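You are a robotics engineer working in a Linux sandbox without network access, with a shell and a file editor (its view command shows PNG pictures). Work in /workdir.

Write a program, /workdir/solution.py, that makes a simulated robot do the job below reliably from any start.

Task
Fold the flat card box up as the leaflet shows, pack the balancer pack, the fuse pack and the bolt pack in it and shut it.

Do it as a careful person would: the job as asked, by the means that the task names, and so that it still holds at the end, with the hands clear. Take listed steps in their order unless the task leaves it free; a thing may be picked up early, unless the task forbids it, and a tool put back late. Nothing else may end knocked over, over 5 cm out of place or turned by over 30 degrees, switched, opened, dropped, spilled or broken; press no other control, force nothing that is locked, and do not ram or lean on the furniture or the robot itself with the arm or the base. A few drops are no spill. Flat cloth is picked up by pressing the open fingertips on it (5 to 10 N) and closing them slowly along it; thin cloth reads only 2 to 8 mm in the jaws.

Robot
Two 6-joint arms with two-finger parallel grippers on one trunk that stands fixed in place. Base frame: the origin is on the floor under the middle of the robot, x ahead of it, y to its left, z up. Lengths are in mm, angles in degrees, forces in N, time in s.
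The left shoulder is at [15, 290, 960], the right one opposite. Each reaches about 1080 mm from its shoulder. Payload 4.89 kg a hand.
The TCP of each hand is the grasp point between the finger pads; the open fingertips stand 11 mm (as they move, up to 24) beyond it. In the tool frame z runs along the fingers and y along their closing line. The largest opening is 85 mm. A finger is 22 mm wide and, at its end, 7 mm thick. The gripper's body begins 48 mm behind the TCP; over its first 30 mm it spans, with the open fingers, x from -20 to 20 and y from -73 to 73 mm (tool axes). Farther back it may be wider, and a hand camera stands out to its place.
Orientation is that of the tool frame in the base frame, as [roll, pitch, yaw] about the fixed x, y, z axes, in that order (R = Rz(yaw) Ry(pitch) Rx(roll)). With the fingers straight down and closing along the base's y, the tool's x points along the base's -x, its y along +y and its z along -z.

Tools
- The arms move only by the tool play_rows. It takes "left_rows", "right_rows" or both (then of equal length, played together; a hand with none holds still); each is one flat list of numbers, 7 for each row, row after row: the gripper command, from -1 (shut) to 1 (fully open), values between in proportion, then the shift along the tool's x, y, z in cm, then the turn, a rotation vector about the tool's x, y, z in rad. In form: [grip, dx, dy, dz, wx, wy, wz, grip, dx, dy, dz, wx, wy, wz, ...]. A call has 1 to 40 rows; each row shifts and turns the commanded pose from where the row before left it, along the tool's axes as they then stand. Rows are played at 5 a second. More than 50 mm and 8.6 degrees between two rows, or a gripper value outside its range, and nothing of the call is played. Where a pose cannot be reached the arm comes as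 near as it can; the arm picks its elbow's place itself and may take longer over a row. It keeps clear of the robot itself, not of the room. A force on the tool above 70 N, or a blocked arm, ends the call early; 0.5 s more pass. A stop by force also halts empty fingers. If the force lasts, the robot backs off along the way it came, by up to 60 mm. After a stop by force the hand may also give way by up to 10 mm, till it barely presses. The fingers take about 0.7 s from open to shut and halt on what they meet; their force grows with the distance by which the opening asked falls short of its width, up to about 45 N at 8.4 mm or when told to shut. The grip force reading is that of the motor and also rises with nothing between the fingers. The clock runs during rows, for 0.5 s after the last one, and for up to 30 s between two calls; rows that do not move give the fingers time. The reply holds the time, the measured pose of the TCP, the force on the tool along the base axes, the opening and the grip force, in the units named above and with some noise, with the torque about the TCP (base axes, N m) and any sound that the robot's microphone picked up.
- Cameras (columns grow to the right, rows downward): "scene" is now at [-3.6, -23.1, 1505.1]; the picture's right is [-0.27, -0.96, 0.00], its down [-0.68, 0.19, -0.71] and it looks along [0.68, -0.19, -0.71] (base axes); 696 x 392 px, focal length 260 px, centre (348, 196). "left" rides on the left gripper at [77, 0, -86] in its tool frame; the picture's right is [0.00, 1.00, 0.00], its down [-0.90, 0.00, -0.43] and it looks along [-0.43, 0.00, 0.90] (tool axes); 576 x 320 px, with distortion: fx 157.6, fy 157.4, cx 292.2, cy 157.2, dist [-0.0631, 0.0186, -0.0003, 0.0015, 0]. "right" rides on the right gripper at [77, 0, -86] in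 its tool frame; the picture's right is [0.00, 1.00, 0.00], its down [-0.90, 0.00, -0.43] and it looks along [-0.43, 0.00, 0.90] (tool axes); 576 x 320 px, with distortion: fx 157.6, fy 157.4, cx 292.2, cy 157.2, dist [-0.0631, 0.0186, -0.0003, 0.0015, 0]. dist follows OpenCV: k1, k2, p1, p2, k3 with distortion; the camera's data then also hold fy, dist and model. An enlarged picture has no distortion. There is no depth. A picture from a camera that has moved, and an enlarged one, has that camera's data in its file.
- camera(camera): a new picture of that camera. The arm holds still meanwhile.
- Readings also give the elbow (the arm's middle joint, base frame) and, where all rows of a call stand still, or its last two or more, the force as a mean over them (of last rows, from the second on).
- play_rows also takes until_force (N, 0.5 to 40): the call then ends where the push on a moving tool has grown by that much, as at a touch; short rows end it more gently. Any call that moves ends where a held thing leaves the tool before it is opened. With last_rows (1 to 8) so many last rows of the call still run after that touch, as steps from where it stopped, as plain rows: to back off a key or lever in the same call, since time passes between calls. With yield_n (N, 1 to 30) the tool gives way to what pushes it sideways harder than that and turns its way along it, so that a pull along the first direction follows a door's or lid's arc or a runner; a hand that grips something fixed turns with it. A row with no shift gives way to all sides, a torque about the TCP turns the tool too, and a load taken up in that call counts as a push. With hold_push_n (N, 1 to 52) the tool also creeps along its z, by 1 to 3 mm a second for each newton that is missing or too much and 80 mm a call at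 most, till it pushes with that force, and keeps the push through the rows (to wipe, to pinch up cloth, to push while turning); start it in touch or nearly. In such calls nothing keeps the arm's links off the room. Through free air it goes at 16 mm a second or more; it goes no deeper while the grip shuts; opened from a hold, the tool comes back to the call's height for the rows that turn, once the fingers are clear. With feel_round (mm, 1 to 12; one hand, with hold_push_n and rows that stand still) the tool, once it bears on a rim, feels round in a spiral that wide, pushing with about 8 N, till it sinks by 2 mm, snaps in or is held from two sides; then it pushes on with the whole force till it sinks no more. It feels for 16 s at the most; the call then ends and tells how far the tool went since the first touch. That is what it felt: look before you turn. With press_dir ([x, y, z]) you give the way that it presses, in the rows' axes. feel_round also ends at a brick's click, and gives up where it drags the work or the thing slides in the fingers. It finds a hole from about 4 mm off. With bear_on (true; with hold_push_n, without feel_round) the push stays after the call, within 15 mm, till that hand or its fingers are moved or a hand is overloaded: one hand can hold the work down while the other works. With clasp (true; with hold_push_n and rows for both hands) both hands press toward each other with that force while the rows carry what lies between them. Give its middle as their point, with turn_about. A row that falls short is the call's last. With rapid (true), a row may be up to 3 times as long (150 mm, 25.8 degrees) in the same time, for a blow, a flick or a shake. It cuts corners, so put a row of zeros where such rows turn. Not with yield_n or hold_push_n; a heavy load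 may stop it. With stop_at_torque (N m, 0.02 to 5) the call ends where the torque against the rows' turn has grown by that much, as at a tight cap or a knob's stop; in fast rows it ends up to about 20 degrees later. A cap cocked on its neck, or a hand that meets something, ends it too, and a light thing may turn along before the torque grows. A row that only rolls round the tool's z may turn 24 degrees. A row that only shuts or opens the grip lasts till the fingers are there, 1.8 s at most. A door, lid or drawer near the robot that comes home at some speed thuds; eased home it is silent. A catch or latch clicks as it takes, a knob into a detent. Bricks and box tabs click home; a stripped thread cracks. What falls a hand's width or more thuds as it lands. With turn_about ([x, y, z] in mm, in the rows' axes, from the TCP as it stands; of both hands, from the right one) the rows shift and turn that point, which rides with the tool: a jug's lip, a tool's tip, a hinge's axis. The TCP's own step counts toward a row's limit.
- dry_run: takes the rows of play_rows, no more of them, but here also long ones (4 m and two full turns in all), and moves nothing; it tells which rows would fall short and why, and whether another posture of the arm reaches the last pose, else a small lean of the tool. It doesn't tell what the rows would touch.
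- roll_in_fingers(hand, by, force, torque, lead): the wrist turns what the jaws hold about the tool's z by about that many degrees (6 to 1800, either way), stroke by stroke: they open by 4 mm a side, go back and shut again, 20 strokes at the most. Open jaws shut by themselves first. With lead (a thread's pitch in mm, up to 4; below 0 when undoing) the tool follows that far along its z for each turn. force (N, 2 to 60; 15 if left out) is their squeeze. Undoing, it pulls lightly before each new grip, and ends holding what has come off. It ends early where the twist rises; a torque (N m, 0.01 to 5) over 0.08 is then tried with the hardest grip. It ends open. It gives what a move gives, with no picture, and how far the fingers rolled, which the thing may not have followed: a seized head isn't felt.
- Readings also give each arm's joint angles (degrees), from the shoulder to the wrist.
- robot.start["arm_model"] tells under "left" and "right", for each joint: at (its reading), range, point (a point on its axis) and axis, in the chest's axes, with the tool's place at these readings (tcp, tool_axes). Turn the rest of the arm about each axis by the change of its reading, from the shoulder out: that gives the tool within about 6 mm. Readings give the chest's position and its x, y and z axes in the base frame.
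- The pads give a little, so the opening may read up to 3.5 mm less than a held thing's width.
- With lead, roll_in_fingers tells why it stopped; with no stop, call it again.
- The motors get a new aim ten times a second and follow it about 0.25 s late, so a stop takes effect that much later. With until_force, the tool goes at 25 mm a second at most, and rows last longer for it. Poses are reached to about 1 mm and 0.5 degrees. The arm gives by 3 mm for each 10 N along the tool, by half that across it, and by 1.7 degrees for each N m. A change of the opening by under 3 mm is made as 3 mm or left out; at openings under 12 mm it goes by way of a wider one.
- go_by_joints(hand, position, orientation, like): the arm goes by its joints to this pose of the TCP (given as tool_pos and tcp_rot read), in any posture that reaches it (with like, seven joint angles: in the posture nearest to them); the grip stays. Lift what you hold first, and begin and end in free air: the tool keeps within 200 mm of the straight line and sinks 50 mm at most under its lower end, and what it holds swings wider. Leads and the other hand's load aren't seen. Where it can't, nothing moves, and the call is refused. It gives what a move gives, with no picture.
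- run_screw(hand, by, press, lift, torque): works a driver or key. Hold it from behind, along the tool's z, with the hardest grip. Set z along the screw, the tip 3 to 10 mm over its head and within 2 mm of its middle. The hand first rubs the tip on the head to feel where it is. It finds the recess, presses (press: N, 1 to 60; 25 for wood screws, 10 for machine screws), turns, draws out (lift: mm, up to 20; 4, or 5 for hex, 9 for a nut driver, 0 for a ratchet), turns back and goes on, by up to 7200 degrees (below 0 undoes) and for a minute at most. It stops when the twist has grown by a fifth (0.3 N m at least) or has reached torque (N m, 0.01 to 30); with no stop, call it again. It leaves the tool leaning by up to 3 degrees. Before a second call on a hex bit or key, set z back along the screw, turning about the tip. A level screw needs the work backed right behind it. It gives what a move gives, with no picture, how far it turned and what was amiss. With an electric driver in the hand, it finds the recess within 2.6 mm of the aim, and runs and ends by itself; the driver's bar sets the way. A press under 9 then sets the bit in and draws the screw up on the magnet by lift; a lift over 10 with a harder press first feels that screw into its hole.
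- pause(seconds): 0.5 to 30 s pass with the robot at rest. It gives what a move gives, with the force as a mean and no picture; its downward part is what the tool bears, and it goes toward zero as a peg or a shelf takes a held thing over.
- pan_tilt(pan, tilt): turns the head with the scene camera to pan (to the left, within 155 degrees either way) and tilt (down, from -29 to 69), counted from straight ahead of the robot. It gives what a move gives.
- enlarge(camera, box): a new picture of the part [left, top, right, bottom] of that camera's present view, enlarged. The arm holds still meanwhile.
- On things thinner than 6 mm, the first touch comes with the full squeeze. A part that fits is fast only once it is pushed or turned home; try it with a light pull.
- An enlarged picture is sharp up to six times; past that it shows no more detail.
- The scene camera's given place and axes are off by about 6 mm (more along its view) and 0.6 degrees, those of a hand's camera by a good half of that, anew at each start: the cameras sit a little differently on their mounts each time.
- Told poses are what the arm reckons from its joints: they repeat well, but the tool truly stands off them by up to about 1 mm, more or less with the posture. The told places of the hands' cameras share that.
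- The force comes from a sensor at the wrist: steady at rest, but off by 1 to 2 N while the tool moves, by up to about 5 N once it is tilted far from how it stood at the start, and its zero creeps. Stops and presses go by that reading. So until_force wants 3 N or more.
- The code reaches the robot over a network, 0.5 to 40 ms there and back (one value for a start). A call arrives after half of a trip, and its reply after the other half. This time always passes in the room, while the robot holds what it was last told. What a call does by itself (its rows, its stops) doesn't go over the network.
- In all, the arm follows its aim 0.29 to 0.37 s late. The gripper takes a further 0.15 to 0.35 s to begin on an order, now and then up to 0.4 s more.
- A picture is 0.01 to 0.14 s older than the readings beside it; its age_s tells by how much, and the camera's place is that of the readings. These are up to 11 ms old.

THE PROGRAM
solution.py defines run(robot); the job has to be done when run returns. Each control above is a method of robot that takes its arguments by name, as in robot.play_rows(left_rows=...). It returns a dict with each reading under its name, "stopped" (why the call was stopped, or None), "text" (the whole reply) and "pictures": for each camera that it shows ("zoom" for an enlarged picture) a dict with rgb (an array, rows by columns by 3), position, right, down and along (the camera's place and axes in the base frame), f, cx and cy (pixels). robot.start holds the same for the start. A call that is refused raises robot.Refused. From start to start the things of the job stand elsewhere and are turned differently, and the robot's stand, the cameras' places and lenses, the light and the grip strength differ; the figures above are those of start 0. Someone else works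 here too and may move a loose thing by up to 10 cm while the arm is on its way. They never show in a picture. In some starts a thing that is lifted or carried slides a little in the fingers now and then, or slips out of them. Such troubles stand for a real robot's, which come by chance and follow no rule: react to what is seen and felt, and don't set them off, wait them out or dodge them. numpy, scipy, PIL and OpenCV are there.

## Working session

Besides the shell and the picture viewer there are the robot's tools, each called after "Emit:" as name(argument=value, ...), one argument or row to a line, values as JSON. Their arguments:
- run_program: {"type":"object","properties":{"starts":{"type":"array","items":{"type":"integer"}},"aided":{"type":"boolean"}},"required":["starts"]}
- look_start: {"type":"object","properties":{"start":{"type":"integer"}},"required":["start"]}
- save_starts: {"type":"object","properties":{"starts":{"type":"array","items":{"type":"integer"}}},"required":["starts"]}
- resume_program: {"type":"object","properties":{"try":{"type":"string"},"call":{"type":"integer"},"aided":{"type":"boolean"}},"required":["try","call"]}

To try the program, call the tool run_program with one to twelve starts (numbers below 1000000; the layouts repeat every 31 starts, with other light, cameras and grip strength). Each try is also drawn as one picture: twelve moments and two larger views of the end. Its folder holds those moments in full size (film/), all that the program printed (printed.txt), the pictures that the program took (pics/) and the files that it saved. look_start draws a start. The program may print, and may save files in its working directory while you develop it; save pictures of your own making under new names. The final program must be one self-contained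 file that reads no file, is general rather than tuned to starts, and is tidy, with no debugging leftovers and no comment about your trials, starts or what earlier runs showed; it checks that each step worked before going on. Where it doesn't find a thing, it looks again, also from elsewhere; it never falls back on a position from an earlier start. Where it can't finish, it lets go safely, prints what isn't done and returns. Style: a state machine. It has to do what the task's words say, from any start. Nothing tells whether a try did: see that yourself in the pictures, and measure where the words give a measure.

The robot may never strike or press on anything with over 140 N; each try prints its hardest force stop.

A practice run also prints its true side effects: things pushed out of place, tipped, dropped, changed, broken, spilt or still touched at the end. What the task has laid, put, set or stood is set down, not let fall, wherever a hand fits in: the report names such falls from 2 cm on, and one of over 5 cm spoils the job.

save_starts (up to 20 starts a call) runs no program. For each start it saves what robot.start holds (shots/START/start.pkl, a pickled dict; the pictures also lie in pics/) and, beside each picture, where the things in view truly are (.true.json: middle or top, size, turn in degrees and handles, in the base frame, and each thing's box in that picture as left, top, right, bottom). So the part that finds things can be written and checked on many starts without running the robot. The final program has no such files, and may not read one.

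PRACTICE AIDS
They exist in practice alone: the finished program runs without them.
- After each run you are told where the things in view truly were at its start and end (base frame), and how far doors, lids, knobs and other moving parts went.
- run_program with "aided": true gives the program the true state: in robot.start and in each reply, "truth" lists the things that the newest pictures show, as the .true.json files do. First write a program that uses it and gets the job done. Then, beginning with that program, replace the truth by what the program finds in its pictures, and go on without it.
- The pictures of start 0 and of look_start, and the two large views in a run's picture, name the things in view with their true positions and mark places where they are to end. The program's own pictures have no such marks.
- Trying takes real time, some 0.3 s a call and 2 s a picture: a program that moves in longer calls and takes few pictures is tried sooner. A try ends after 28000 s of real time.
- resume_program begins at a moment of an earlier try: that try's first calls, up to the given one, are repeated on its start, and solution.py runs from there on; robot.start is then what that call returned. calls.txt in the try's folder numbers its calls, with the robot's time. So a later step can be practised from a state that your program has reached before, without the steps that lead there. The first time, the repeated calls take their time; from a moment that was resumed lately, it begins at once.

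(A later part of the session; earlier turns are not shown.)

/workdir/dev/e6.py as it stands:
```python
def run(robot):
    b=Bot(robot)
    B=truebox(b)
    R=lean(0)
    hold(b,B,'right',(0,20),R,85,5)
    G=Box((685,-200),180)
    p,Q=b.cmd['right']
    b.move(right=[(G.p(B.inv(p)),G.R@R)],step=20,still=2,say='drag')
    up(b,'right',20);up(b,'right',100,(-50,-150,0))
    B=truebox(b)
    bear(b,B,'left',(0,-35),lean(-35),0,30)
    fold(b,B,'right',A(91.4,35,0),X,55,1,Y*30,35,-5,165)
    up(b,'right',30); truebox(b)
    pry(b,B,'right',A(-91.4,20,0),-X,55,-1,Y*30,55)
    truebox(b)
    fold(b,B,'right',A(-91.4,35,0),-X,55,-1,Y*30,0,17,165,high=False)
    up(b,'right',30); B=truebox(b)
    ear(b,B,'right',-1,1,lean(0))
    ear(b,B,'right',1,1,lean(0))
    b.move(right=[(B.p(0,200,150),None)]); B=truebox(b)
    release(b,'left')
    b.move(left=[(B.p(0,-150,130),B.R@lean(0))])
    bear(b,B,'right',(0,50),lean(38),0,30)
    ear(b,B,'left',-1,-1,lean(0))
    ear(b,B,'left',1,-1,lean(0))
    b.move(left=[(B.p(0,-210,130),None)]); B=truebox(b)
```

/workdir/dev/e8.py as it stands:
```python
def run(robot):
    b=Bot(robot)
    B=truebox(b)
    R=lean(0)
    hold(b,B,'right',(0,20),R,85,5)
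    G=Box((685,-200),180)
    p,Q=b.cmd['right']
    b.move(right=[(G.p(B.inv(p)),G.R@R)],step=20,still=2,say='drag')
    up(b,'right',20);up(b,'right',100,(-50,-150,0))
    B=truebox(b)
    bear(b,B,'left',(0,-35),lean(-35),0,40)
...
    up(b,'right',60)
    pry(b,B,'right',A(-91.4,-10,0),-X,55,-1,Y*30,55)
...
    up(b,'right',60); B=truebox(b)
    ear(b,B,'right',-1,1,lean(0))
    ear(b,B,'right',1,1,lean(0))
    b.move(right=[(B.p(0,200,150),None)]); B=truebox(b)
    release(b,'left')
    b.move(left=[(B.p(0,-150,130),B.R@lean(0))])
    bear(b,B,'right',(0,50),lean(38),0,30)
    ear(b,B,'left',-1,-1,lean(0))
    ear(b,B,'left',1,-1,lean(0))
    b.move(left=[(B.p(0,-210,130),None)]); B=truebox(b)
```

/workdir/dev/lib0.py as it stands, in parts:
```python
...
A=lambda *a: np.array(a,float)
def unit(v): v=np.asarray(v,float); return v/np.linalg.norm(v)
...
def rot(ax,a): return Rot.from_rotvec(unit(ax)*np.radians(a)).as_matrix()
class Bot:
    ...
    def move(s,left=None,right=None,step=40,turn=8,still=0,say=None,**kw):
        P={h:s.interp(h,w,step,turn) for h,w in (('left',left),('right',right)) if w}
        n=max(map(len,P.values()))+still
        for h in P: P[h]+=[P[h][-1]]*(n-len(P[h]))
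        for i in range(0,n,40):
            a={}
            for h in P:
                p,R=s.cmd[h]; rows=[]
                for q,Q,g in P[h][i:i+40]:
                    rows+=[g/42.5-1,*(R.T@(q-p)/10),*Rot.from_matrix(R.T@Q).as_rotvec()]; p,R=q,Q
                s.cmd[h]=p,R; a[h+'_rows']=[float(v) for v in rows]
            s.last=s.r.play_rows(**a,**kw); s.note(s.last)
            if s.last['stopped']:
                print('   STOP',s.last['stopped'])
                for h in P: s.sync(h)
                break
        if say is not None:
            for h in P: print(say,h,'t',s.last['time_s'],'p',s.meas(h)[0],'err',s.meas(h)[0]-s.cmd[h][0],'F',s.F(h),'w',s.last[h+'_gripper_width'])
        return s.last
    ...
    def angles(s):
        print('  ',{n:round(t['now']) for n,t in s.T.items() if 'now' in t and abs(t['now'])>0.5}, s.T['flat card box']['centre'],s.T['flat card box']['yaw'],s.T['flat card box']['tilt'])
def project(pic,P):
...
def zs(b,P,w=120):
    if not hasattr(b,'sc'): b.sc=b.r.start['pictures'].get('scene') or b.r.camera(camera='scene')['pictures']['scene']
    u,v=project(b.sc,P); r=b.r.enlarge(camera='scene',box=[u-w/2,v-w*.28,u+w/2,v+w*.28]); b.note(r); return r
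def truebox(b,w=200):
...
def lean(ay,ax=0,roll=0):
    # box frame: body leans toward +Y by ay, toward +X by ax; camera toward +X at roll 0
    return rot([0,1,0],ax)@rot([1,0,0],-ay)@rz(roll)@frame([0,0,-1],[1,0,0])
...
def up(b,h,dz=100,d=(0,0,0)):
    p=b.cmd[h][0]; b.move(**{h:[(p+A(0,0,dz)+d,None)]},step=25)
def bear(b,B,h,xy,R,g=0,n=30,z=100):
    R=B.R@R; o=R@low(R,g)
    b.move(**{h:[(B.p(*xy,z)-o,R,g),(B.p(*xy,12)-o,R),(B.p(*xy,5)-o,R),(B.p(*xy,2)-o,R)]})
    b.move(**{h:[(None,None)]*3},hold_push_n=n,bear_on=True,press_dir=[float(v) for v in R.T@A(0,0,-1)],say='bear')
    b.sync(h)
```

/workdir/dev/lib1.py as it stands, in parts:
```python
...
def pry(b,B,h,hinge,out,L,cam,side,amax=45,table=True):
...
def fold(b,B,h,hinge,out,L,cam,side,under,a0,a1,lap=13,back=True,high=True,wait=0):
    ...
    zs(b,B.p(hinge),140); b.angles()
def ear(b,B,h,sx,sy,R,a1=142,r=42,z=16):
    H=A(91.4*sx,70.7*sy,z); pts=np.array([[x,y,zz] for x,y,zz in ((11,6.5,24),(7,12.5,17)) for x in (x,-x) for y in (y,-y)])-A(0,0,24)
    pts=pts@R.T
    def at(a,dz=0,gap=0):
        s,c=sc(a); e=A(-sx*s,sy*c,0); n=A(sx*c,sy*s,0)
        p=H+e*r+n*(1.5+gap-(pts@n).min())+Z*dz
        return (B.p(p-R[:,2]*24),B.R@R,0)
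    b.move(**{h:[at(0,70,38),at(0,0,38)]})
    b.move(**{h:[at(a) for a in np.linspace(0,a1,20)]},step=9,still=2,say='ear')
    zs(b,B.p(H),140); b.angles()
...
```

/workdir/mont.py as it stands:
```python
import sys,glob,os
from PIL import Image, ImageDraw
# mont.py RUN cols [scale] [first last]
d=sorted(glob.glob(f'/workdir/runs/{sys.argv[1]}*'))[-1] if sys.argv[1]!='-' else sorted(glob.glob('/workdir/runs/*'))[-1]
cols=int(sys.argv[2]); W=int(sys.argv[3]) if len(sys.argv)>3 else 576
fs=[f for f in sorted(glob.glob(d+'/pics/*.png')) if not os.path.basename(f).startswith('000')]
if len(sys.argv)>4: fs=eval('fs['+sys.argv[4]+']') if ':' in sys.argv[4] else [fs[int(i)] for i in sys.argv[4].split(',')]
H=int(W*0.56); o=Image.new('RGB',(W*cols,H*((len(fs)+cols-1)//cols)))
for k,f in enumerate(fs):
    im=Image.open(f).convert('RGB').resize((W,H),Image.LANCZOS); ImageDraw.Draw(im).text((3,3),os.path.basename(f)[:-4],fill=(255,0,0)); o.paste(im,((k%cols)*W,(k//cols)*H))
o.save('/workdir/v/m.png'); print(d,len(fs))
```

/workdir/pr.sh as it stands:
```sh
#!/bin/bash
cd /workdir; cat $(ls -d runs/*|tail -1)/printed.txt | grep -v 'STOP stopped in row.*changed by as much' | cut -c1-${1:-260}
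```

```bash
cd /workdir
python3 - <<'EOF'
s=open('dev/lib1.py').read()
s=s.replace("    b.move(**{h:[at(a) for a in np.linspace(a1,70,8)]+[at(70,70)]})","    b.r.pause(seconds=4)\n    b.move(**{h:[at(a) for a in np.linspace(a1,65,8)]+[at(65,70)]})")
s=s.replace("a1=160,r=42","a1=142,r=42")
open('dev/lib1.py','w').write(s)
s=open('dev/e6.py').read()
a=s.index("    bear(b,B,'left'"); e=s.index("    ear(b,B,'right',-1")
s=s[:a]+'''    bear(b,B,'left',(0,-35),lean(-35),0,40)
    fold(b,B,'right',A(91.4,35,0),X,55,1,Y*30,35,-5,152,wait=4)
    up(b,'right',60)
    pry(b,B,'right',A(-91.4,-10,0),-X,55,-1,Y*30,55)
    fold(b,B,'right',A(-91.4,35,0),-X,55,-1,Y*30,0,17,152,high=False,wait=4)
    up(b,'right',60); B=truebox(b)
'''+s[e:]
open('dev/e8.py','w').write(s)
EOF
cat dev/lib0.py dev/lib1.py dev/e8.py > solution.py
```

```text
(no output)
```

Emit:
run_program(
  starts=[9],
  aided=true,
)

```text
start 9: the program ran to its end; ended at 134 s after 57 calls; force stops 0; side effects: spares box is still touched; picture: runs/014_start9/film.png
truly, at the start (base frame, mm): flat card box middle [741.0, -273.0, 741.0], turned -177.0 degrees; balancer pack middle [1004.0, 16.0, 749.0], turned 147.0 degrees; flat card box inside top [741.0, -275.0, 743.0], turned -177.0 degrees; fuse pack middle [975.0, -87.0, 748.0], turned -7.0 degrees; bolt pack middle [786.0, 66.0, 748.0], turned -43.0 degrees; flat card box right lid wing middle [646.0, -481.0, 741.0], turned to 0.0 degrees (shut 90.0, open 0.0); flat card box right back ear middle [628.0, -380.0, 741.0], turned to 0.0 degrees (shut 90.0, open 0.0); flat card box lid middle [753.0, -471.0, 741.0], turned to -0.0 degrees (shut 90.0, open 0.0); flat card box back wall middle [747.0, -375.0, 741.0], turned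 to -0.0 degrees (shut 90.0, open 0.0); flat card box lid flap middle [759.0, -563.0, 741.0], turned to 0.0 degrees (shut 90.0, open 0.0); flat card box right side middle [622.0, -280.0, 741.0], turned to -0.0 degrees (shut 90.0, open 0.0); flat card box left lid wing middle [861.0, -468.0, 741.0], turned to 0.0 degrees (shut 90.0, open 0.0); flat card box left back ear middle [866.0, -366.0, 741.0], turned to 0.0 degrees (shut 90.0, open 0.0); flat card box left side middle [860.0, -266.0, 741.0], turned to -0.0 degrees (shut 90.0, open 0.0); flat card box right front ear middle [616.0, -181.0, 741.0], turned to -0.0 degrees (shut 90.0, open 0.0); flat card box front wall middle [735.0, -172.0, 741.0], turned to -0.0 degrees (shut 90.0, open 0.0)
truly, at the end (base frame, mm): flat card box middle [697.0, -217.0, 741.0], turned 180.0 degrees; balancer pack middle [1004.0, 16.0, 749.0], turned 147.0 degrees; flat card box inside top [697.0, -219.0, 743.0], turned 180.0 degrees; fuse pack middle [975.0, -87.0, 748.0], turned -7.0 degrees; bolt pack middle [786.0, 66.0, 748.0], turned -43.0 degrees; flat card box back wall middle [697.0, -319.0, 741.0], turned to 0.0 degrees (shut 90.0, open 0.0); flat card box left back ear middle [763.0, -291.0, 772.0], turned to 84.4 degrees (shut 90.0, open 0.0); flat card box right back ear middle [629.0, -293.0, 774.0], turned to 79.2 degrees (shut 90.0, open 0.0); flat card box left side middle [792.0, -217.0, 769.0], turned to 83.7 degrees (shut 90.0, open 0.0); flat card box right side middle [601.0, -217.0, 769.0], turned to 79.9 degrees (shut 90.0, open 0.0); flat card box lid middle [697.0, -415.0, 741.0], turned to -0.0 degrees (shut 90.0, open 0.0); flat card box front wall middle [698.0, -115.0, 742.0], turned to 0.6 degrees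 (shut 90.0, open 0.0); flat card box left lid wing middle [805.0, -419.0, 742.0], turned to 0.0 degrees (shut 90.0, open 0.0); flat card box right lid wing middle [589.0, -418.0, 742.0], turned to 0.0 degrees (shut 90.0, open 0.0); flat card box left front ear middle [797.0, -118.0, 768.0], turned to -8.7 degrees (shut 90.0, open 0.0); flat card box right front ear middle [598.0, -117.0, 768.0], turned to -6.8 degrees (shut 90.0, open 0.0)
truly, parts that move: flat card box right lid wing turns from 90 (shut) to 0 (open) degrees: 0 at the start, 0 to 0 on the way, 0 at the end; flat card box right back ear turns from 90 (shut) to 0 (open) degrees: 0 at the start, -19.3 to 138.2 on the way, 79.2 at the end; flat card box lid turns from 90 (shut) to 0 (open) degrees: -0 at the start, -0 to -0 on the way, -0 at the end; flat card box back wall turns from 90 (shut) to 0 (open) degrees: -0 at the start, -0 to -0 on the way, 0 at the end; flat card box lid flap turns from 90 (shut) to 0 (open) degrees: 0 at the start, 0 to 0 on the way, -0 at the end; flat card box right side turns from 90 (shut) to 0 (open) degrees: -0 at the start, -0 to 143.3 on the way, 79.9 at the end; flat card box left lid wing turns from 90 (shut) to 0 (open) degrees: 0 at the start, 0 to 0 on the way, 0 at the end; flat card box left back ear turns from 90 (shut) to 0 (open) degrees: 0 at the start, -22.7 to 145.8 on the way, 84.4 at the end
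 ear': -7, 'right side': 83, 'right front ear': -7} [696.0, -218.0, 741.0] -179.0 0
   STOP stopped in row 8 (right hand): the force on the tool changed by as much as was asked; the commanded pose now lies on the row's line, as far along as the tool got
edge right t 40.8 p [ 853.2 -213.   764.3] err [ 5.8 -0.4  1.8] F [18.5  0.4 -0.4] w 0.0
pry right t 43.9 p [ 830.9 -213.3  807.2] err [ 3.2 -0.6  3.9] F [10.  -0.8  5.6] w 0.0
fold right t 52.0 p [ 764.9 -258.4  790.4] err [ 2.7 -0.4  3.8] F [ 7.5 -0.7  8.8] w 0.0
   {'right back ear': -7, 'right side': 83, 'left back ear': -17, 'left side': 143, 'right front ear': -7, 'left front ear': -17} [697.0, -218.0, 741.0] -179.0 0
   {'right back ear': -7, 'right side': 83, 'left back ear': -9, 'left side': 83, 'right front ear': -7, 'left front ear': -9} [697.0, -218.0, 741.0] -179.0 0
   {'right back ear': -7, 'right side': 83, 'left back ear': -9, 'left side': 83, 'right front ear': -7, 'left front ear': -9} [697.0, -218.0, 741.0] -179.0 0
ear right t 68.5 p [ 751.3 -264.3  779.8] err [ 0.1  0.1 -0.2] F [-0.6 -0.5  0.8] w 0.0
   {'right back ear': -7, 'right side': 83, 'left back ear': 146, 'left side': 91, 'right front ear': -7, 'front wall': 1, 'left front ear': -9} [695.0, -217.0, 741.0] 179.0 0
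ear right t 84.0 p [ 643.3 -265.2  779.9] err [ 0.  -0.3 -0.1] F [ 0.4 -1.   0.9] w 0.0
   {'right back ear': 138, 'right side': 87, 'left back ear': 84, 'left side': 84, 'right front ear': -7, 'front wall': 1, 'left front ear': -9} [696.0, -217.0, 741.0] 180.0 0
   {'right back ear': 79, 'right side': 80, 'left back ear': 84, 'left side': 84, 'right front ear': -7, 'front wall': 1, 'left front ear': -9} [696.0, -217.0, 741.0] 180.0 0
bear right t 101.0 p [ 696.5 -277.6  763.6] err [ 0.8 -0.9 -1.3] F [-5.7  0.7 28.9] w 0.0
ear left t 109.5 p [ 726.9 -164.6  852.9] err [-23.3   6.   72.9] F [-0.2  0.4 -0.1] w 0.0
   {'right back ear': 79, 'right side': 80, 'left back ear': 84, 'left side': 84, 'right front ear': -7, 'front wall': 1, 'left front ear': -9} [697.0, -217.0, 741.0] 180.0 0
ear left t 125.0 p [ 619.2 -163.4  852.3] err [-23.1   6.7  72.3] F [ 0.3  0.3 -0.1] w 0.0
   {'right back ear': 79, 'right side': 80, 'left back ear': 84, 'left side': 84, 'right front ear': -7, 'front wall': 1, 'left front ear': -9} [697.0, -217.0, 741.0] 180.0 0
   {'right back ear': 79, 'right side': 80, 'left back ear': 84, 'left side': 84, 'right front ear': -7, 'front wall': 1, 'left front ear': -9} [697.0, -217.0, 741.0] 180.0 0
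```

```bash
cd /workdir; python3 mont.py - 3 500 -- 2>/dev/null; python3 mont.py - 3 500 -6:
```

```text
/workdir/runs/014_start9 6
```

View /workdir/v/m.png

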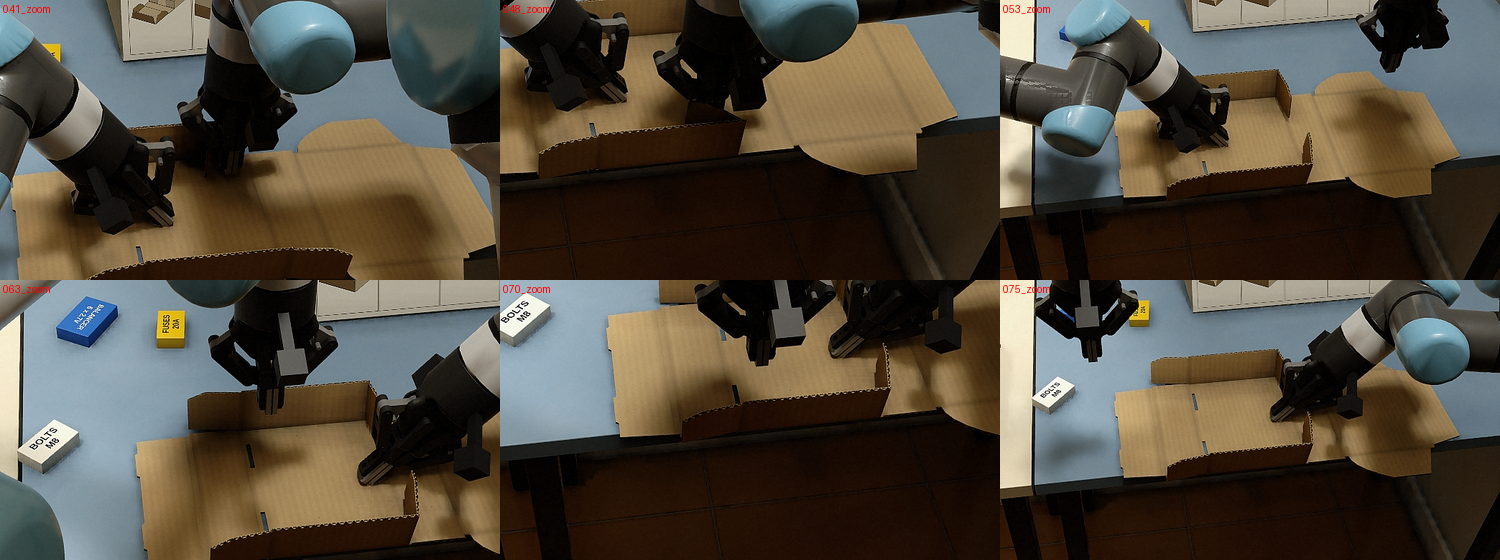

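```bash
cd /workdir; sed -n 40,48p runs/014_start9/calls.txt; cat >> dev/lib1.py <<'EOF'
def ik(h,p,R):
    m=1 if h=='left' else -1
    W=p-242*R[:,2]-A(60,420*m,960)
    az=np.arctan2(W[1],W[0])+m*np.arcsin(134/np.hypot(W[0],W[1]))
    e=A(np.cos(az),np.sin(az),0); n=np.cross(Z,e)
    a5=unit(np.cross(R[:,2],n))
    w=W-100*a5; d=np.hypot(w@e,w[2])
    roll=np.degrees(np.arctan2(np.cross(-a5,R[:,0])@-R[:,2],-a5@R[:,0]))*m
    return d,roll,np.degrees(np.arccos(R[:,2]@n))
def reach(h,tip,R,lim=798):
    ax=np.cross(tip-A(60,420 if h=='left' else -420,960),Z)
    for a in range(60):
        Q=rot(ax,a)@R
        if ik(h,tip-24*Q[:,2],Q)[0]<lim: break
    return Q,a
EOF
python3 - <<'EOF'
s=open('dev/lib1.py').read()
s=s.replace("    pts=pts@R.T\n","    Q,l=reach(h,B.p(H+A(50*sx,r*sy,70)),B.R@R); R=B.R.T@Q; print('lean',l)\n    pts=pts@R.T\n")
open('dev/lib1.py','w').write(s)
s=open('dev/lib0.py').read()
s=s.replace("            if s.last['stopped']:\n                print('   STOP',s.last['stopped'])","            x=s.last['text'].split('head pan, tilt')[1].split('\\n')[1:]\n            x=[l for l in x if 'changed by as much' not in l]+[f'{k}: {v}' for k,v in s.last.items() if 'sound' in k or 'hear' in k]\n            if x: print('   TXT',x)\n            if s.last['stopped']:")
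s=s.replace("{n:round(t['now']) for n,t in s.T.items() if 'now' in t and abs(t['now'])>0.5}","' '.join(f\"{''.join(w[0] for w in n.split())}={t['now']:.0f}\" for n,t in sorted(s.T.items()) if 'now' in t and abs(t['now'])>1.5)")
open('dev/lib0.py','w').write(s)
exec(open('dev/lib0.py').read()+open('dev/lib1.py').read())
E=lambda e:Rot.from_euler('xyz',e,degrees=True).as_matrix()
for h,p,e,q in (('left',[450.4,60.5,1150.1],[144.8,41.6,3.7],[85.3,47.4,-167.6]),('right',[772.9,-329.6,969.4],[179.9,-25.5,-180],[39.1,91.2,-2.8]),('right',[511.8,-397,1005.3],[180,0,180],[115.1,90,-14.4])):
    d,r,w=ik(h,A(*p),E(e)); print(np.degrees(np.arccos((d*d-425**2-392**2)/2/425/392)),w,r,q)
EOF
cat > dev/e9.py <<'EOF'
def run(robot):
    b=Bot(robot); b.T['flat card box']={'centre':(697,-217,741)}
    B=truebox(b)
    ear(b,B,'left',-1,-1,lean(0),146)
    ear(b,B,'left',1,-1,lean(0),146)
    b.move(left=[(B.p(0,-210,130),None)]); B=truebox(b)
    pry(b,B,'left',A(0,-74.1,0),-Y,116,-1,Y*0,30)
    B=truebox(b)
EOF
cat dev/lib0.py dev/lib1.py dev/e9.py > solution.py
```

```text
40 93.0 s play_rows
41 93.0 s enlarge
42 95.3 s play_rows
43 97.0 s play_rows
44 99.7 s play_rows
45 101.0 s play_rows
46 102.7 s play_rows
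47 109.5 s play_rows
48 109.5 s enlarge
85.2547567962448 132.67796297086184 -167.61375687923965 [85.3, 47.4, -167.6]
39.1107400425021 91.23317442830597 -2.7963138876826 [39.1, 91.2, -2.8]
115.12372739541205 90.0 -14.315710750637509 [115.1, 90, -14.4]
```

Emit:
resume_program(
  try="014_start9",
  call=45,
  aided=true,
)

```text
start 9: the program ran to its end; ended at 147 s after 20 calls; force stops 0; side effects: spares box is still touched; picture: runs/015_start9/film.png
truly, at the start (base frame, mm): flat card box middle [741.0, -273.0, 741.0], turned -177.0 degrees; balancer pack middle [1004.0, 16.0, 749.0], turned 147.0 degrees; flat card box inside top [741.0, -275.0, 743.0], turned -177.0 degrees; fuse pack middle [975.0, -87.0, 748.0], turned -7.0 degrees; bolt pack middle [786.0, 66.0, 748.0], turned -43.0 degrees; flat card box right lid wing middle [646.0, -481.0, 741.0], turned to 0.0 degrees (shut 90.0, open 0.0); flat card box right back ear middle [628.0, -380.0, 741.0], turned to 0.0 degrees (shut 90.0, open 0.0); flat card box lid middle [753.0, -471.0, 741.0], turned to -0.0 degrees (shut 90.0, open 0.0); flat card box back wall middle [747.0, -375.0, 741.0], turned to -0.0 degrees (shut 90.0, open 0.0); flat card box lid flap middle [759.0, -563.0, 741.0], turned to 0.0 degrees (shut 90.0, open 0.0); flat card box right side middle [622.0, -280.0, 741.0], turned to -0.0 degrees (shut 90.0, open 0.0); flat card box left lid wing middle [861.0, -468.0, 741.0], turned to 0.0 degrees (shut 90.0, open 0.0); flat card box left back ear middle [866.0, -366.0, 741.0], turned to 0.0 degrees (shut 90.0, open 0.0); flat card box left side middle [860.0, -266.0, 741.0], turned to -0.0 degrees (shut 90.0, open 0.0); flat card box right front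 ear middle [616.0, -181.0, 741.0], turned to -0.0 degrees (shut 90.0, open 0.0); flat card box front wall middle [735.0, -172.0, 741.0], turned to -0.0 degrees (shut 90.0, open 0.0)
truly, at the end (base frame, mm): flat card box middle [698.0, -218.0, 741.0], turned 180.0 degrees; balancer pack middle [1004.0, 16.0, 749.0], turned 147.0 degrees; flat card box inside top [698.0, -220.0, 743.0], turned 180.0 degrees; fuse pack middle [975.0, -87.0, 748.0], turned -7.0 degrees; bolt pack middle [786.0, 66.0, 748.0], turned -43.0 degrees; flat card box back wall middle [697.0, -320.0, 741.0], turned to 0.0 degrees (shut 90.0, open 0.0); flat card box left back ear middle [764.0, -292.0, 773.0], turned to 84.4 degrees (shut 90.0, open 0.0); flat card box right back ear middle [629.0, -294.0, 774.0], turned to 79.2 degrees (shut 90.0, open 0.0); flat card box inner wall middle [698.0, -55.0, 743.0], turned to 0.3 degrees (shut 90.0, open 0.0); flat card box wall top middle [698.0, -85.0, 742.0], turned to 0.0 degrees (shut 90.0, open 0.0); flat card box left side middle [794.0, -219.0, 769.0], turned to 80.5 degrees (shut 90.0, open 0.0); flat card box right side middle [601.0, -218.0, 769.0], turned to 79.8 degrees (shut 90.0, open 0.0); flat card box front wall middle [698.0, -116.0, 742.0], turned to 0.6 degrees (shut 90.0, open 0.0); flat card box lid middle [697.0, -416.0, 742.0], turned to -0.0 degrees (shut 90.0, open 0.0); flat card box right front ear middle [630.0, -145.0, 774.0], turned to 85.0 degrees (shut 90.0, open 0.0); flat card box left front ear middle [765.0, -144.0, 773.0], turned to 83.1 degrees (shut 90.0, open 0.0)
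truly, parts that move: flat card box right lid wing turns from 90 (shut) to 0 (open) degrees: 0 at the start, 0 to 0 on the way, 0 at the end; flat card box right back ear turns from 90 (shut) to 0 (open) degrees: 0 at the start, -19.3 to 138.2 on the way, 79.2 at the end; flat card box lid turns from 90 (shut) to 0 (open) degrees: -0 at the start, -0 to -0 on the way, -0 at the end; flat card box back wall turns from 90 (shut) to 0 (open) degrees: -0 at the start, -0 to -0 on the way, 0 at the end; flat card box lid flap turns from 90 (shut) to 0 (open) degrees: 0 at the start, 0 to 0 on the way, -0 at the end; flat card box right side turns from 90 (shut) to 0 (open) degrees: -0 at the start, -0 to 143.3 on the way, 79.8 at the end; flat card box left lid wing turns from 90 (shut) to 0 (open) degrees: 0 at the start, 0 to 0 on the way, 0 at the end; flat card box left back ear turns from 90 (shut) to 0 (open) degrees: 0 at the start, -22.7 to 145.8 on the way, 84.4 at the end
   lbe=84 lfe=-9 ls=84 rbe=79 rfe=-7 rs=80 [696.0, -217.0, 741.0] 180.0 0
lean 9
ear left t 109.9 p [ 749.7 -170.8  779.7] err [ 0.4  0.6 -0. ] F [-1.2 -0.1  0.3] w 0.0
   lbe=84 lfe=142 ls=82 rbe=79 rfe=-7 rs=80 [697.0, -217.0, 741.0] 180.0 0
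lean 0
ear left t 125.1 p [ 641.1 -173.   779.6] err [ 0.9 -0.2 -0.4] F [0.6 0.6 1.3] w 0.0
   lbe=84 lfe=83 ls=80 rbe=79 rfe=146 rs=90 [697.0, -217.0, 741.0] 180.0 0
   lbe=84 lfe=83 ls=80 rbe=79 rfe=85 rs=80 [697.0, -218.0, 741.0] 180.0 0
edge left t 141.7 p [698.8 -18.3 764.1] err [0.8 4.6 0.6] F [-0.8 10.7  3.7] w 0.0
pry left t 145.2 p [698.6 -34.9 818.4] err [ 0.7  2.  -0.3] F [-0.1  5.6  0.8] w 0.0
   lbe=84 lfe=83 ls=80 rbe=79 rfe=85 rs=80 [698.0, -218.0, 741.0] 180.0 0
```

```bash
cd /workdir; tail -9 runs/015_start9/calls.txt; ls runs/015_start9/film; cat > dev/e10.py <<'EOF'
def run(robot):
    b=Bot(robot); b.T['flat card box']={'centre':(697,-217,741)}
    zs(b,A(698,-80,760),90); b.angles()
    b.move(left=[(None,None)]*3,say='x')
    zs(b,A(698,-80,760),90); b.angles()
EOF
cat dev/lib0.py dev/lib1.py dev/e10.py > solution.py
```

```text
57 132.4 s play_rows
58 133.9 s play_rows
59 134.0 s enlarge
60 137.9 s play_rows
61 139.8 s play_rows
62 141.7 s play_rows
63 145.2 s play_rows
64 146.9 s play_rows
65 147.0 s enlarge
00_0s.png
01_14s.png
02_32s.png
03_39s.png
04_52s.png
05_69s.png
06_84s.png
07_97s.png
08_110s.png
09_117s.png
10_132s.png
11_147s.png
```

Emit:
resume_program(
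  try="015_start9",
  call=63,
  aided=true,
)

```text
start 9: the program ran to its end; ended at 147 s after 4 calls; force stops 0; side effects: spares box is still touched; spares box inner is still touched; picture: runs/016_start9/film.png
truly, at the start (base frame, mm): flat card box middle [741.0, -273.0, 741.0], turned -177.0 degrees; balancer pack middle [1004.0, 16.0, 749.0], turned 147.0 degrees; flat card box inside top [741.0, -275.0, 743.0], turned -177.0 degrees; fuse pack middle [975.0, -87.0, 748.0], turned -7.0 degrees; bolt pack middle [786.0, 66.0, 748.0], turned -43.0 degrees; flat card box right lid wing middle [646.0, -481.0, 741.0], turned to 0.0 degrees (shut 90.0, open 0.0); flat card box right back ear middle [628.0, -380.0, 741.0], turned to 0.0 degrees (shut 90.0, open 0.0); flat card box lid middle [753.0, -471.0, 741.0], turned to -0.0 degrees (shut 90.0, open 0.0); flat card box back wall middle [747.0, -375.0, 741.0], turned to -0.0 degrees (shut 90.0, open 0.0); flat card box lid flap middle [759.0, -563.0, 741.0], turned to 0.0 degrees (shut 90.0, open 0.0); flat card box right side middle [622.0, -280.0, 741.0], turned to -0.0 degrees (shut 90.0, open 0.0); flat card box left lid wing middle [861.0, -468.0, 741.0], turned to 0.0 degrees (shut 90.0, open 0.0); flat card box left back ear middle [866.0, -366.0, 741.0], turned to 0.0 degrees (shut 90.0, open 0.0); flat card box left side middle [860.0, -266.0, 741.0], turned to -0.0 degrees (shut 90.0, open 0.0); flat card box right front ear middle [616.0, -181.0, 741.0], turned to -0.0 degrees (shut 90.0, open 0.0); flat card box front wall middle [735.0, -172.0, 741.0], turned to -0.0 degrees (shut 90.0, open 0.0)
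truly, at the end (base frame, mm): flat card box middle [698.0, -218.0, 741.0], turned 180.0 degrees; balancer pack middle [1004.0, 16.0, 749.0], turned 147.0 degrees; flat card box inside top [698.0, -220.0, 743.0], turned 180.0 degrees; fuse pack middle [975.0, -87.0, 748.0], turned -7.0 degrees; bolt pack middle [786.0, 66.0, 748.0], turned -43.0 degrees; flat card box back wall middle [697.0, -320.0, 741.0], turned to 0.0 degrees (shut 90.0, open 0.0); flat card box inner wall middle [698.0, -65.0, 779.0], turned to 12.7 degrees (shut 90.0, open 0.0); flat card box left back ear middle [764.0, -292.0, 773.0], turned to 84.4 degrees (shut 90.0, open 0.0); flat card box right back ear middle [629.0, -294.0, 774.0], turned to 79.2 degrees (shut 90.0, open 0.0); flat card box wall top middle [698.0, -88.0, 759.0], turned to 13.8 degrees (shut 90.0, open 0.0); flat card box front wall middle [698.0, -117.0, 749.0], turned to 16.3 degrees (shut 90.0, open 0.0); flat card box left side middle [794.0, -219.0, 769.0], turned to 80.5 degrees (shut 90.0, open 0.0); flat card box right side middle [601.0, -218.0, 769.0], turned to 79.8 degrees (shut 90.0, open 0.0); flat card box left front ear middle [765.0, -144.0, 773.0], turned to 83.1 degrees (shut 90.0, open 0.0); flat card box right front ear middle [630.0, -145.0, 774.0], turned to 85.0 degrees (shut 90.0, open 0.0); flat card box lid middle [697.0, -416.0, 741.0], turned to -0.0 degrees (shut 90.0, open 0.0)
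truly, parts that move: flat card box right lid wing turns from 90 (shut) to 0 (open) degrees: 0 at the start, 0 to 0 on the way, 0 at the end; flat card box right back ear turns from 90 (shut) to 0 (open) degrees: 0 at the start, 0 to 79.2 on the way, 79.2 at the end; flat card box lid turns from 90 (shut) to 0 (open) degrees: -0 at the start, -0 to -0 on the way, -0 at the end; flat card box back wall turns from 90 (shut) to 0 (open) degrees: -0 at the start, -0 to -0 on the way, 0 at the end; flat card box lid flap turns from 90 (shut) to 0 (open) degrees: 0 at the start, 0 to 0 on the way, 0 at the end; flat card box right side turns from 90 (shut) to 0 (open) degrees: -0 at the start, -0 to 90 on the way, 79.8 at the end; flat card box left lid wing turns from 90 (shut) to 0 (open) degrees: 0 at the start, 0 to 0 on the way, 0 at the end; flat card box left back ear turns from 90 (shut) to 0 (open) degrees: 0 at the start, 0 to 84.4 on the way, 84.4 at the end
   fw=16 iw=13 lbe=84 lfe=83 ls=80 rbe=79 rfe=85 rs=80 wt=14 [698.0, -218.0, 741.0] 180.0 0
x left t 146.6 p [698.6 -35.  818.7] err [ 0.1 -0.1  0.2] F [-0.1  5.2  0.9] w 0.0
   fw=16 iw=13 lbe=84 lfe=83 ls=80 rbe=79 rfe=85 rs=80 wt=14 [698.0, -218.0, 741.0] 180.0 0
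```

```bash
cd /workdir; python3 mont.py - 2 600 -2:
```

```text
/workdir/runs/016_start9 2
```

View /workdir/v/m.png

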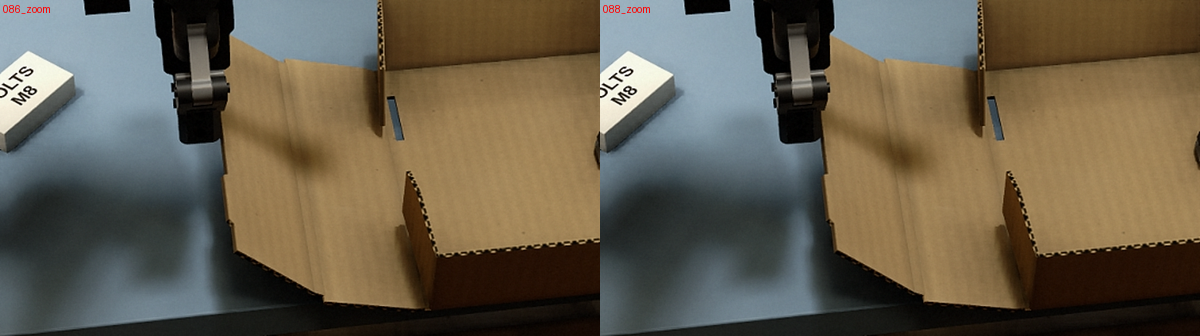

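```bash
cd /workdir && ls && cat dev/lib0.py
```

```text
dev
mont.py
ortho.py
pics
pr.sh
runs
shots
solution.py
start0
v
import numpy as np, cv2
from scipy.spatial.transform import Rotation as Rot
np.set_printoptions(precision=1,suppress=True,linewidth=200)
A=lambda *a: np.array(a,float)
def unit(v): v=np.asarray(v,float); return v/np.linalg.norm(v)
def frame(z,x):
    z=unit(z); x=np.asarray(x,float); x=unit(x-z*(x@z)); return np.c_[x,np.cross(z,x),z]
def framey(z,y):
    z=unit(z); y=np.asarray(y,float); y=unit(y-z*(y@z)); return np.c_[np.cross(y,z),y,z]
def rz(a): return Rot.from_euler('z',a,degrees=True).as_matrix()
def rot(ax,a): return Rot.from_rotvec(unit(ax)*np.radians(a)).as_matrix()
class Bot:
    def __init__(s,robot):
        s.r=robot; s.last=robot.start; s.cmd={}; s.T={}
        for h in ('left','right'): s.sync(h); 
        s.g={h:min(85,max(0,s.last[h+'_gripper_width'])) for h in ('left','right')}
        for h in s.g:
            if s.g[h]<4: s.g[h]=0
        s.note(robot.start)
    def note(s,r):
        for t in r.get('truth') or []: s.T[t['name'].replace('flat card box ','')]=t
    def meas(s,h): return A(*s.last[h+'_tool_pos']),Rot.from_euler('xyz',s.last[h+'_tcp_rot'],degrees=True).as_matrix()
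    def sync(s,h): s.cmd[h]=s.meas(h)
    def F(s,h): return A(*s.last[h+'_ft_force'])
    def interp(s,h,way,step,turn):
        p,R=s.cmd[h]; out=[]
        for w in way:
            q=p if w[0] is None else np.asarray(w[0],float); Q=R if w[1] is None else w[1]
            rv=Rot.from_matrix(R.T@Q).as_rotvec()
            n=max(1,int(np.ceil(max(np.linalg.norm(q-p)/step,np.degrees(np.linalg.norm(rv))/turn))))
            if len(w)>2: s.g[h]=w[2]
            for i in range(1,n+1): out.append((p+(q-p)*i/n,R@Rot.from_rotvec(rv*i/n).as_matrix(),s.g[h]))
            p,R=q,Q
        return out
    def move(s,left=None,right=None,step=40,turn=8,still=0,say=None,**kw):
        P={h:s.interp(h,w,step,turn) for h,w in (('left',left),('right',right)) if w}
        n=max(map(len,P.values()))+still
        for h in P: P[h]+=[P[h][-1]]*(n-len(P[h]))
        for i in range(0,n,40):
            a={}
            for h in P:
                p,R=s.cmd[h]; rows=[]
                for q,Q,g in P[h][i:i+40]:
                    rows+=[g/42.5-1,*(R.T@(q-p)/10),*Rot.from_matrix(R.T@Q).as_rotvec()]; p,R=q,Q
                s.cmd[h]=p,R; a[h+'_rows']=[float(v) for v in rows]
            s.last=s.r.play_rows(**a,**kw); s.note(s.last)
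            x=s.last['text'].split('head pan, tilt')[1].split('\n')[1:]
            x=[l for l in x if 'changed by as much' not in l]+[f'{k}: {v}' for k,v in s.last.items() if 'sound' in k or 'hear' in k]
            if x: print('   TXT',x)
            if s.last['stopped']:
                for h in P: s.sync(h)
                break
        if say is not None:
            for h in P: print(say,h,'t',s.last['time_s'],'p',s.meas(h)[0],'err',s.meas(h)[0]-s.cmd[h][0],'F',s.F(h),'w',s.last[h+'_gripper_width'])
        return s.last
    def joints(s,h,p,R,like=None):
        kw={} if like is None else dict(like=list(map(float,like)))
        s.last=s.r.go_by_joints(hand=h,position=list(map(float,p)),orientation=list(map(float,Rot.from_matrix(R).as_euler('xyz',degrees=True))),**kw); s.sync(h)
    def angles(s):
        print('  ',' '.join(f"{''.join(w[0] for w in n.split())}={t['now']:.0f}" for n,t in sorted(s.T.items()) if 'now' in t and abs(t['now'])>1.5), s.T['flat card box']['centre'],s.T['flat card box']['yaw'],s.T['flat card box']['tilt'])
def project(pic,P):
    d=np.asarray(P,float)-pic['position']
    z=d@np.array(pic['along']); x=d@np.array(pic['right'])/z; y=d@np.array(pic['down'])/z
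    if pic.get('dist') is not None:
        k1,k2,p1,p2,k3=pic['dist']; r=x*x+y*y; g=1+k1*r+k2*r*r+k3*r**3
        x,y=x*g+2*p1*x*y+p2*(r+2*x*x), y*g+p1*(r+2*y*y)+2*p2*x*y
    return np.stack([pic['cx']+pic['f']*x,pic['cy']+pic.get('fy',pic['f'])*y],-1)
class Box:
    def __init__(s,c,yaw): s.c=A(c[0],c[1],740); s.R=rz(yaw)
    def p(s,*v): return s.c+s.R@np.array(v,float).ravel()
    def d(s,*v): return s.R@np.array(v,float).ravel()
    def inv(s,p): return s.R.T@(p-s.c)
def zs(b,P,w=120):
    if not hasattr(b,'sc'): b.sc=b.r.start['pictures'].get('scene') or b.r.camera(camera='scene')['pictures']['scene']
    u,v=project(b.sc,P); r=b.r.enlarge(camera='scene',box=[u-w/2,v-w*.28,u+w/2,v+w*.28]); b.note(r); return r
def truebox(b,w=200):
    zs(b,A(*b.T['flat card box']['centre']),w)
    t=b.T['flat card box']; c=A(*t['centre']); yaw=t['yaw']
    l=b.T.get('back wall')
    l=b.T.get('lid')
    if l and abs(l['now'])<2:
        d=A(*l['centre'])-c; y2=np.degrees(np.arctan2(d[1],d[0]))-90
        if abs((y2-yaw+180)%360-180)<1: yaw=y2
    b.angles()
    return Box(c,yaw)
def tipz(g): return -33.2+np.sqrt(57.5**2-(g/2-5.6)**2)
def lean(ay,ax=0,roll=0):
    # box frame: body leans toward +Y by ay, toward +X by ax; camera toward +X at roll 0
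    return rot([0,1,0],ax)@rot([1,0,0],-ay)@rz(roll)@frame([0,0,-1],[1,0,0])
def corners(g): return np.array([[x,y*(g/2+6.5),tipz(g)] for x in (-11,11) for y in (-1,1)])
def low(R,g=0):
    c=corners(g); z=(c@R.T)[:,2]; return c[z<z.min()+.5].mean(0)
def hold(b,B,h,xy,R,g=0,push=12):
    R=B.R@R; o=R@low(R,g)
    b.move(**{h:[(B.p(*xy,100)-o,R,g),(B.p(*xy,12)-o,R)]})
    b.move(**{h:[(B.p(*xy,3-push)-o,R)]},step=4,still=2,say='hold')
def up(b,h,dz=100,d=(0,0,0)):
    p=b.cmd[h][0]; b.move(**{h:[(p+A(0,0,dz)+d,None)]},step=25)
def bear(b,B,h,xy,R,g=0,n=30,z=100):
    R=B.R@R; o=R@low(R,g)
    b.move(**{h:[(B.p(*xy,z)-o,R,g),(B.p(*xy,12)-o,R),(B.p(*xy,5)-o,R),(B.p(*xy,2)-o,R)]})
    b.move(**{h:[(None,None)]*3},hold_push_n=n,bear_on=True,press_dir=[float(v) for v in R.T@A(0,0,-1)],say='bear')
    b.sync(h)
```

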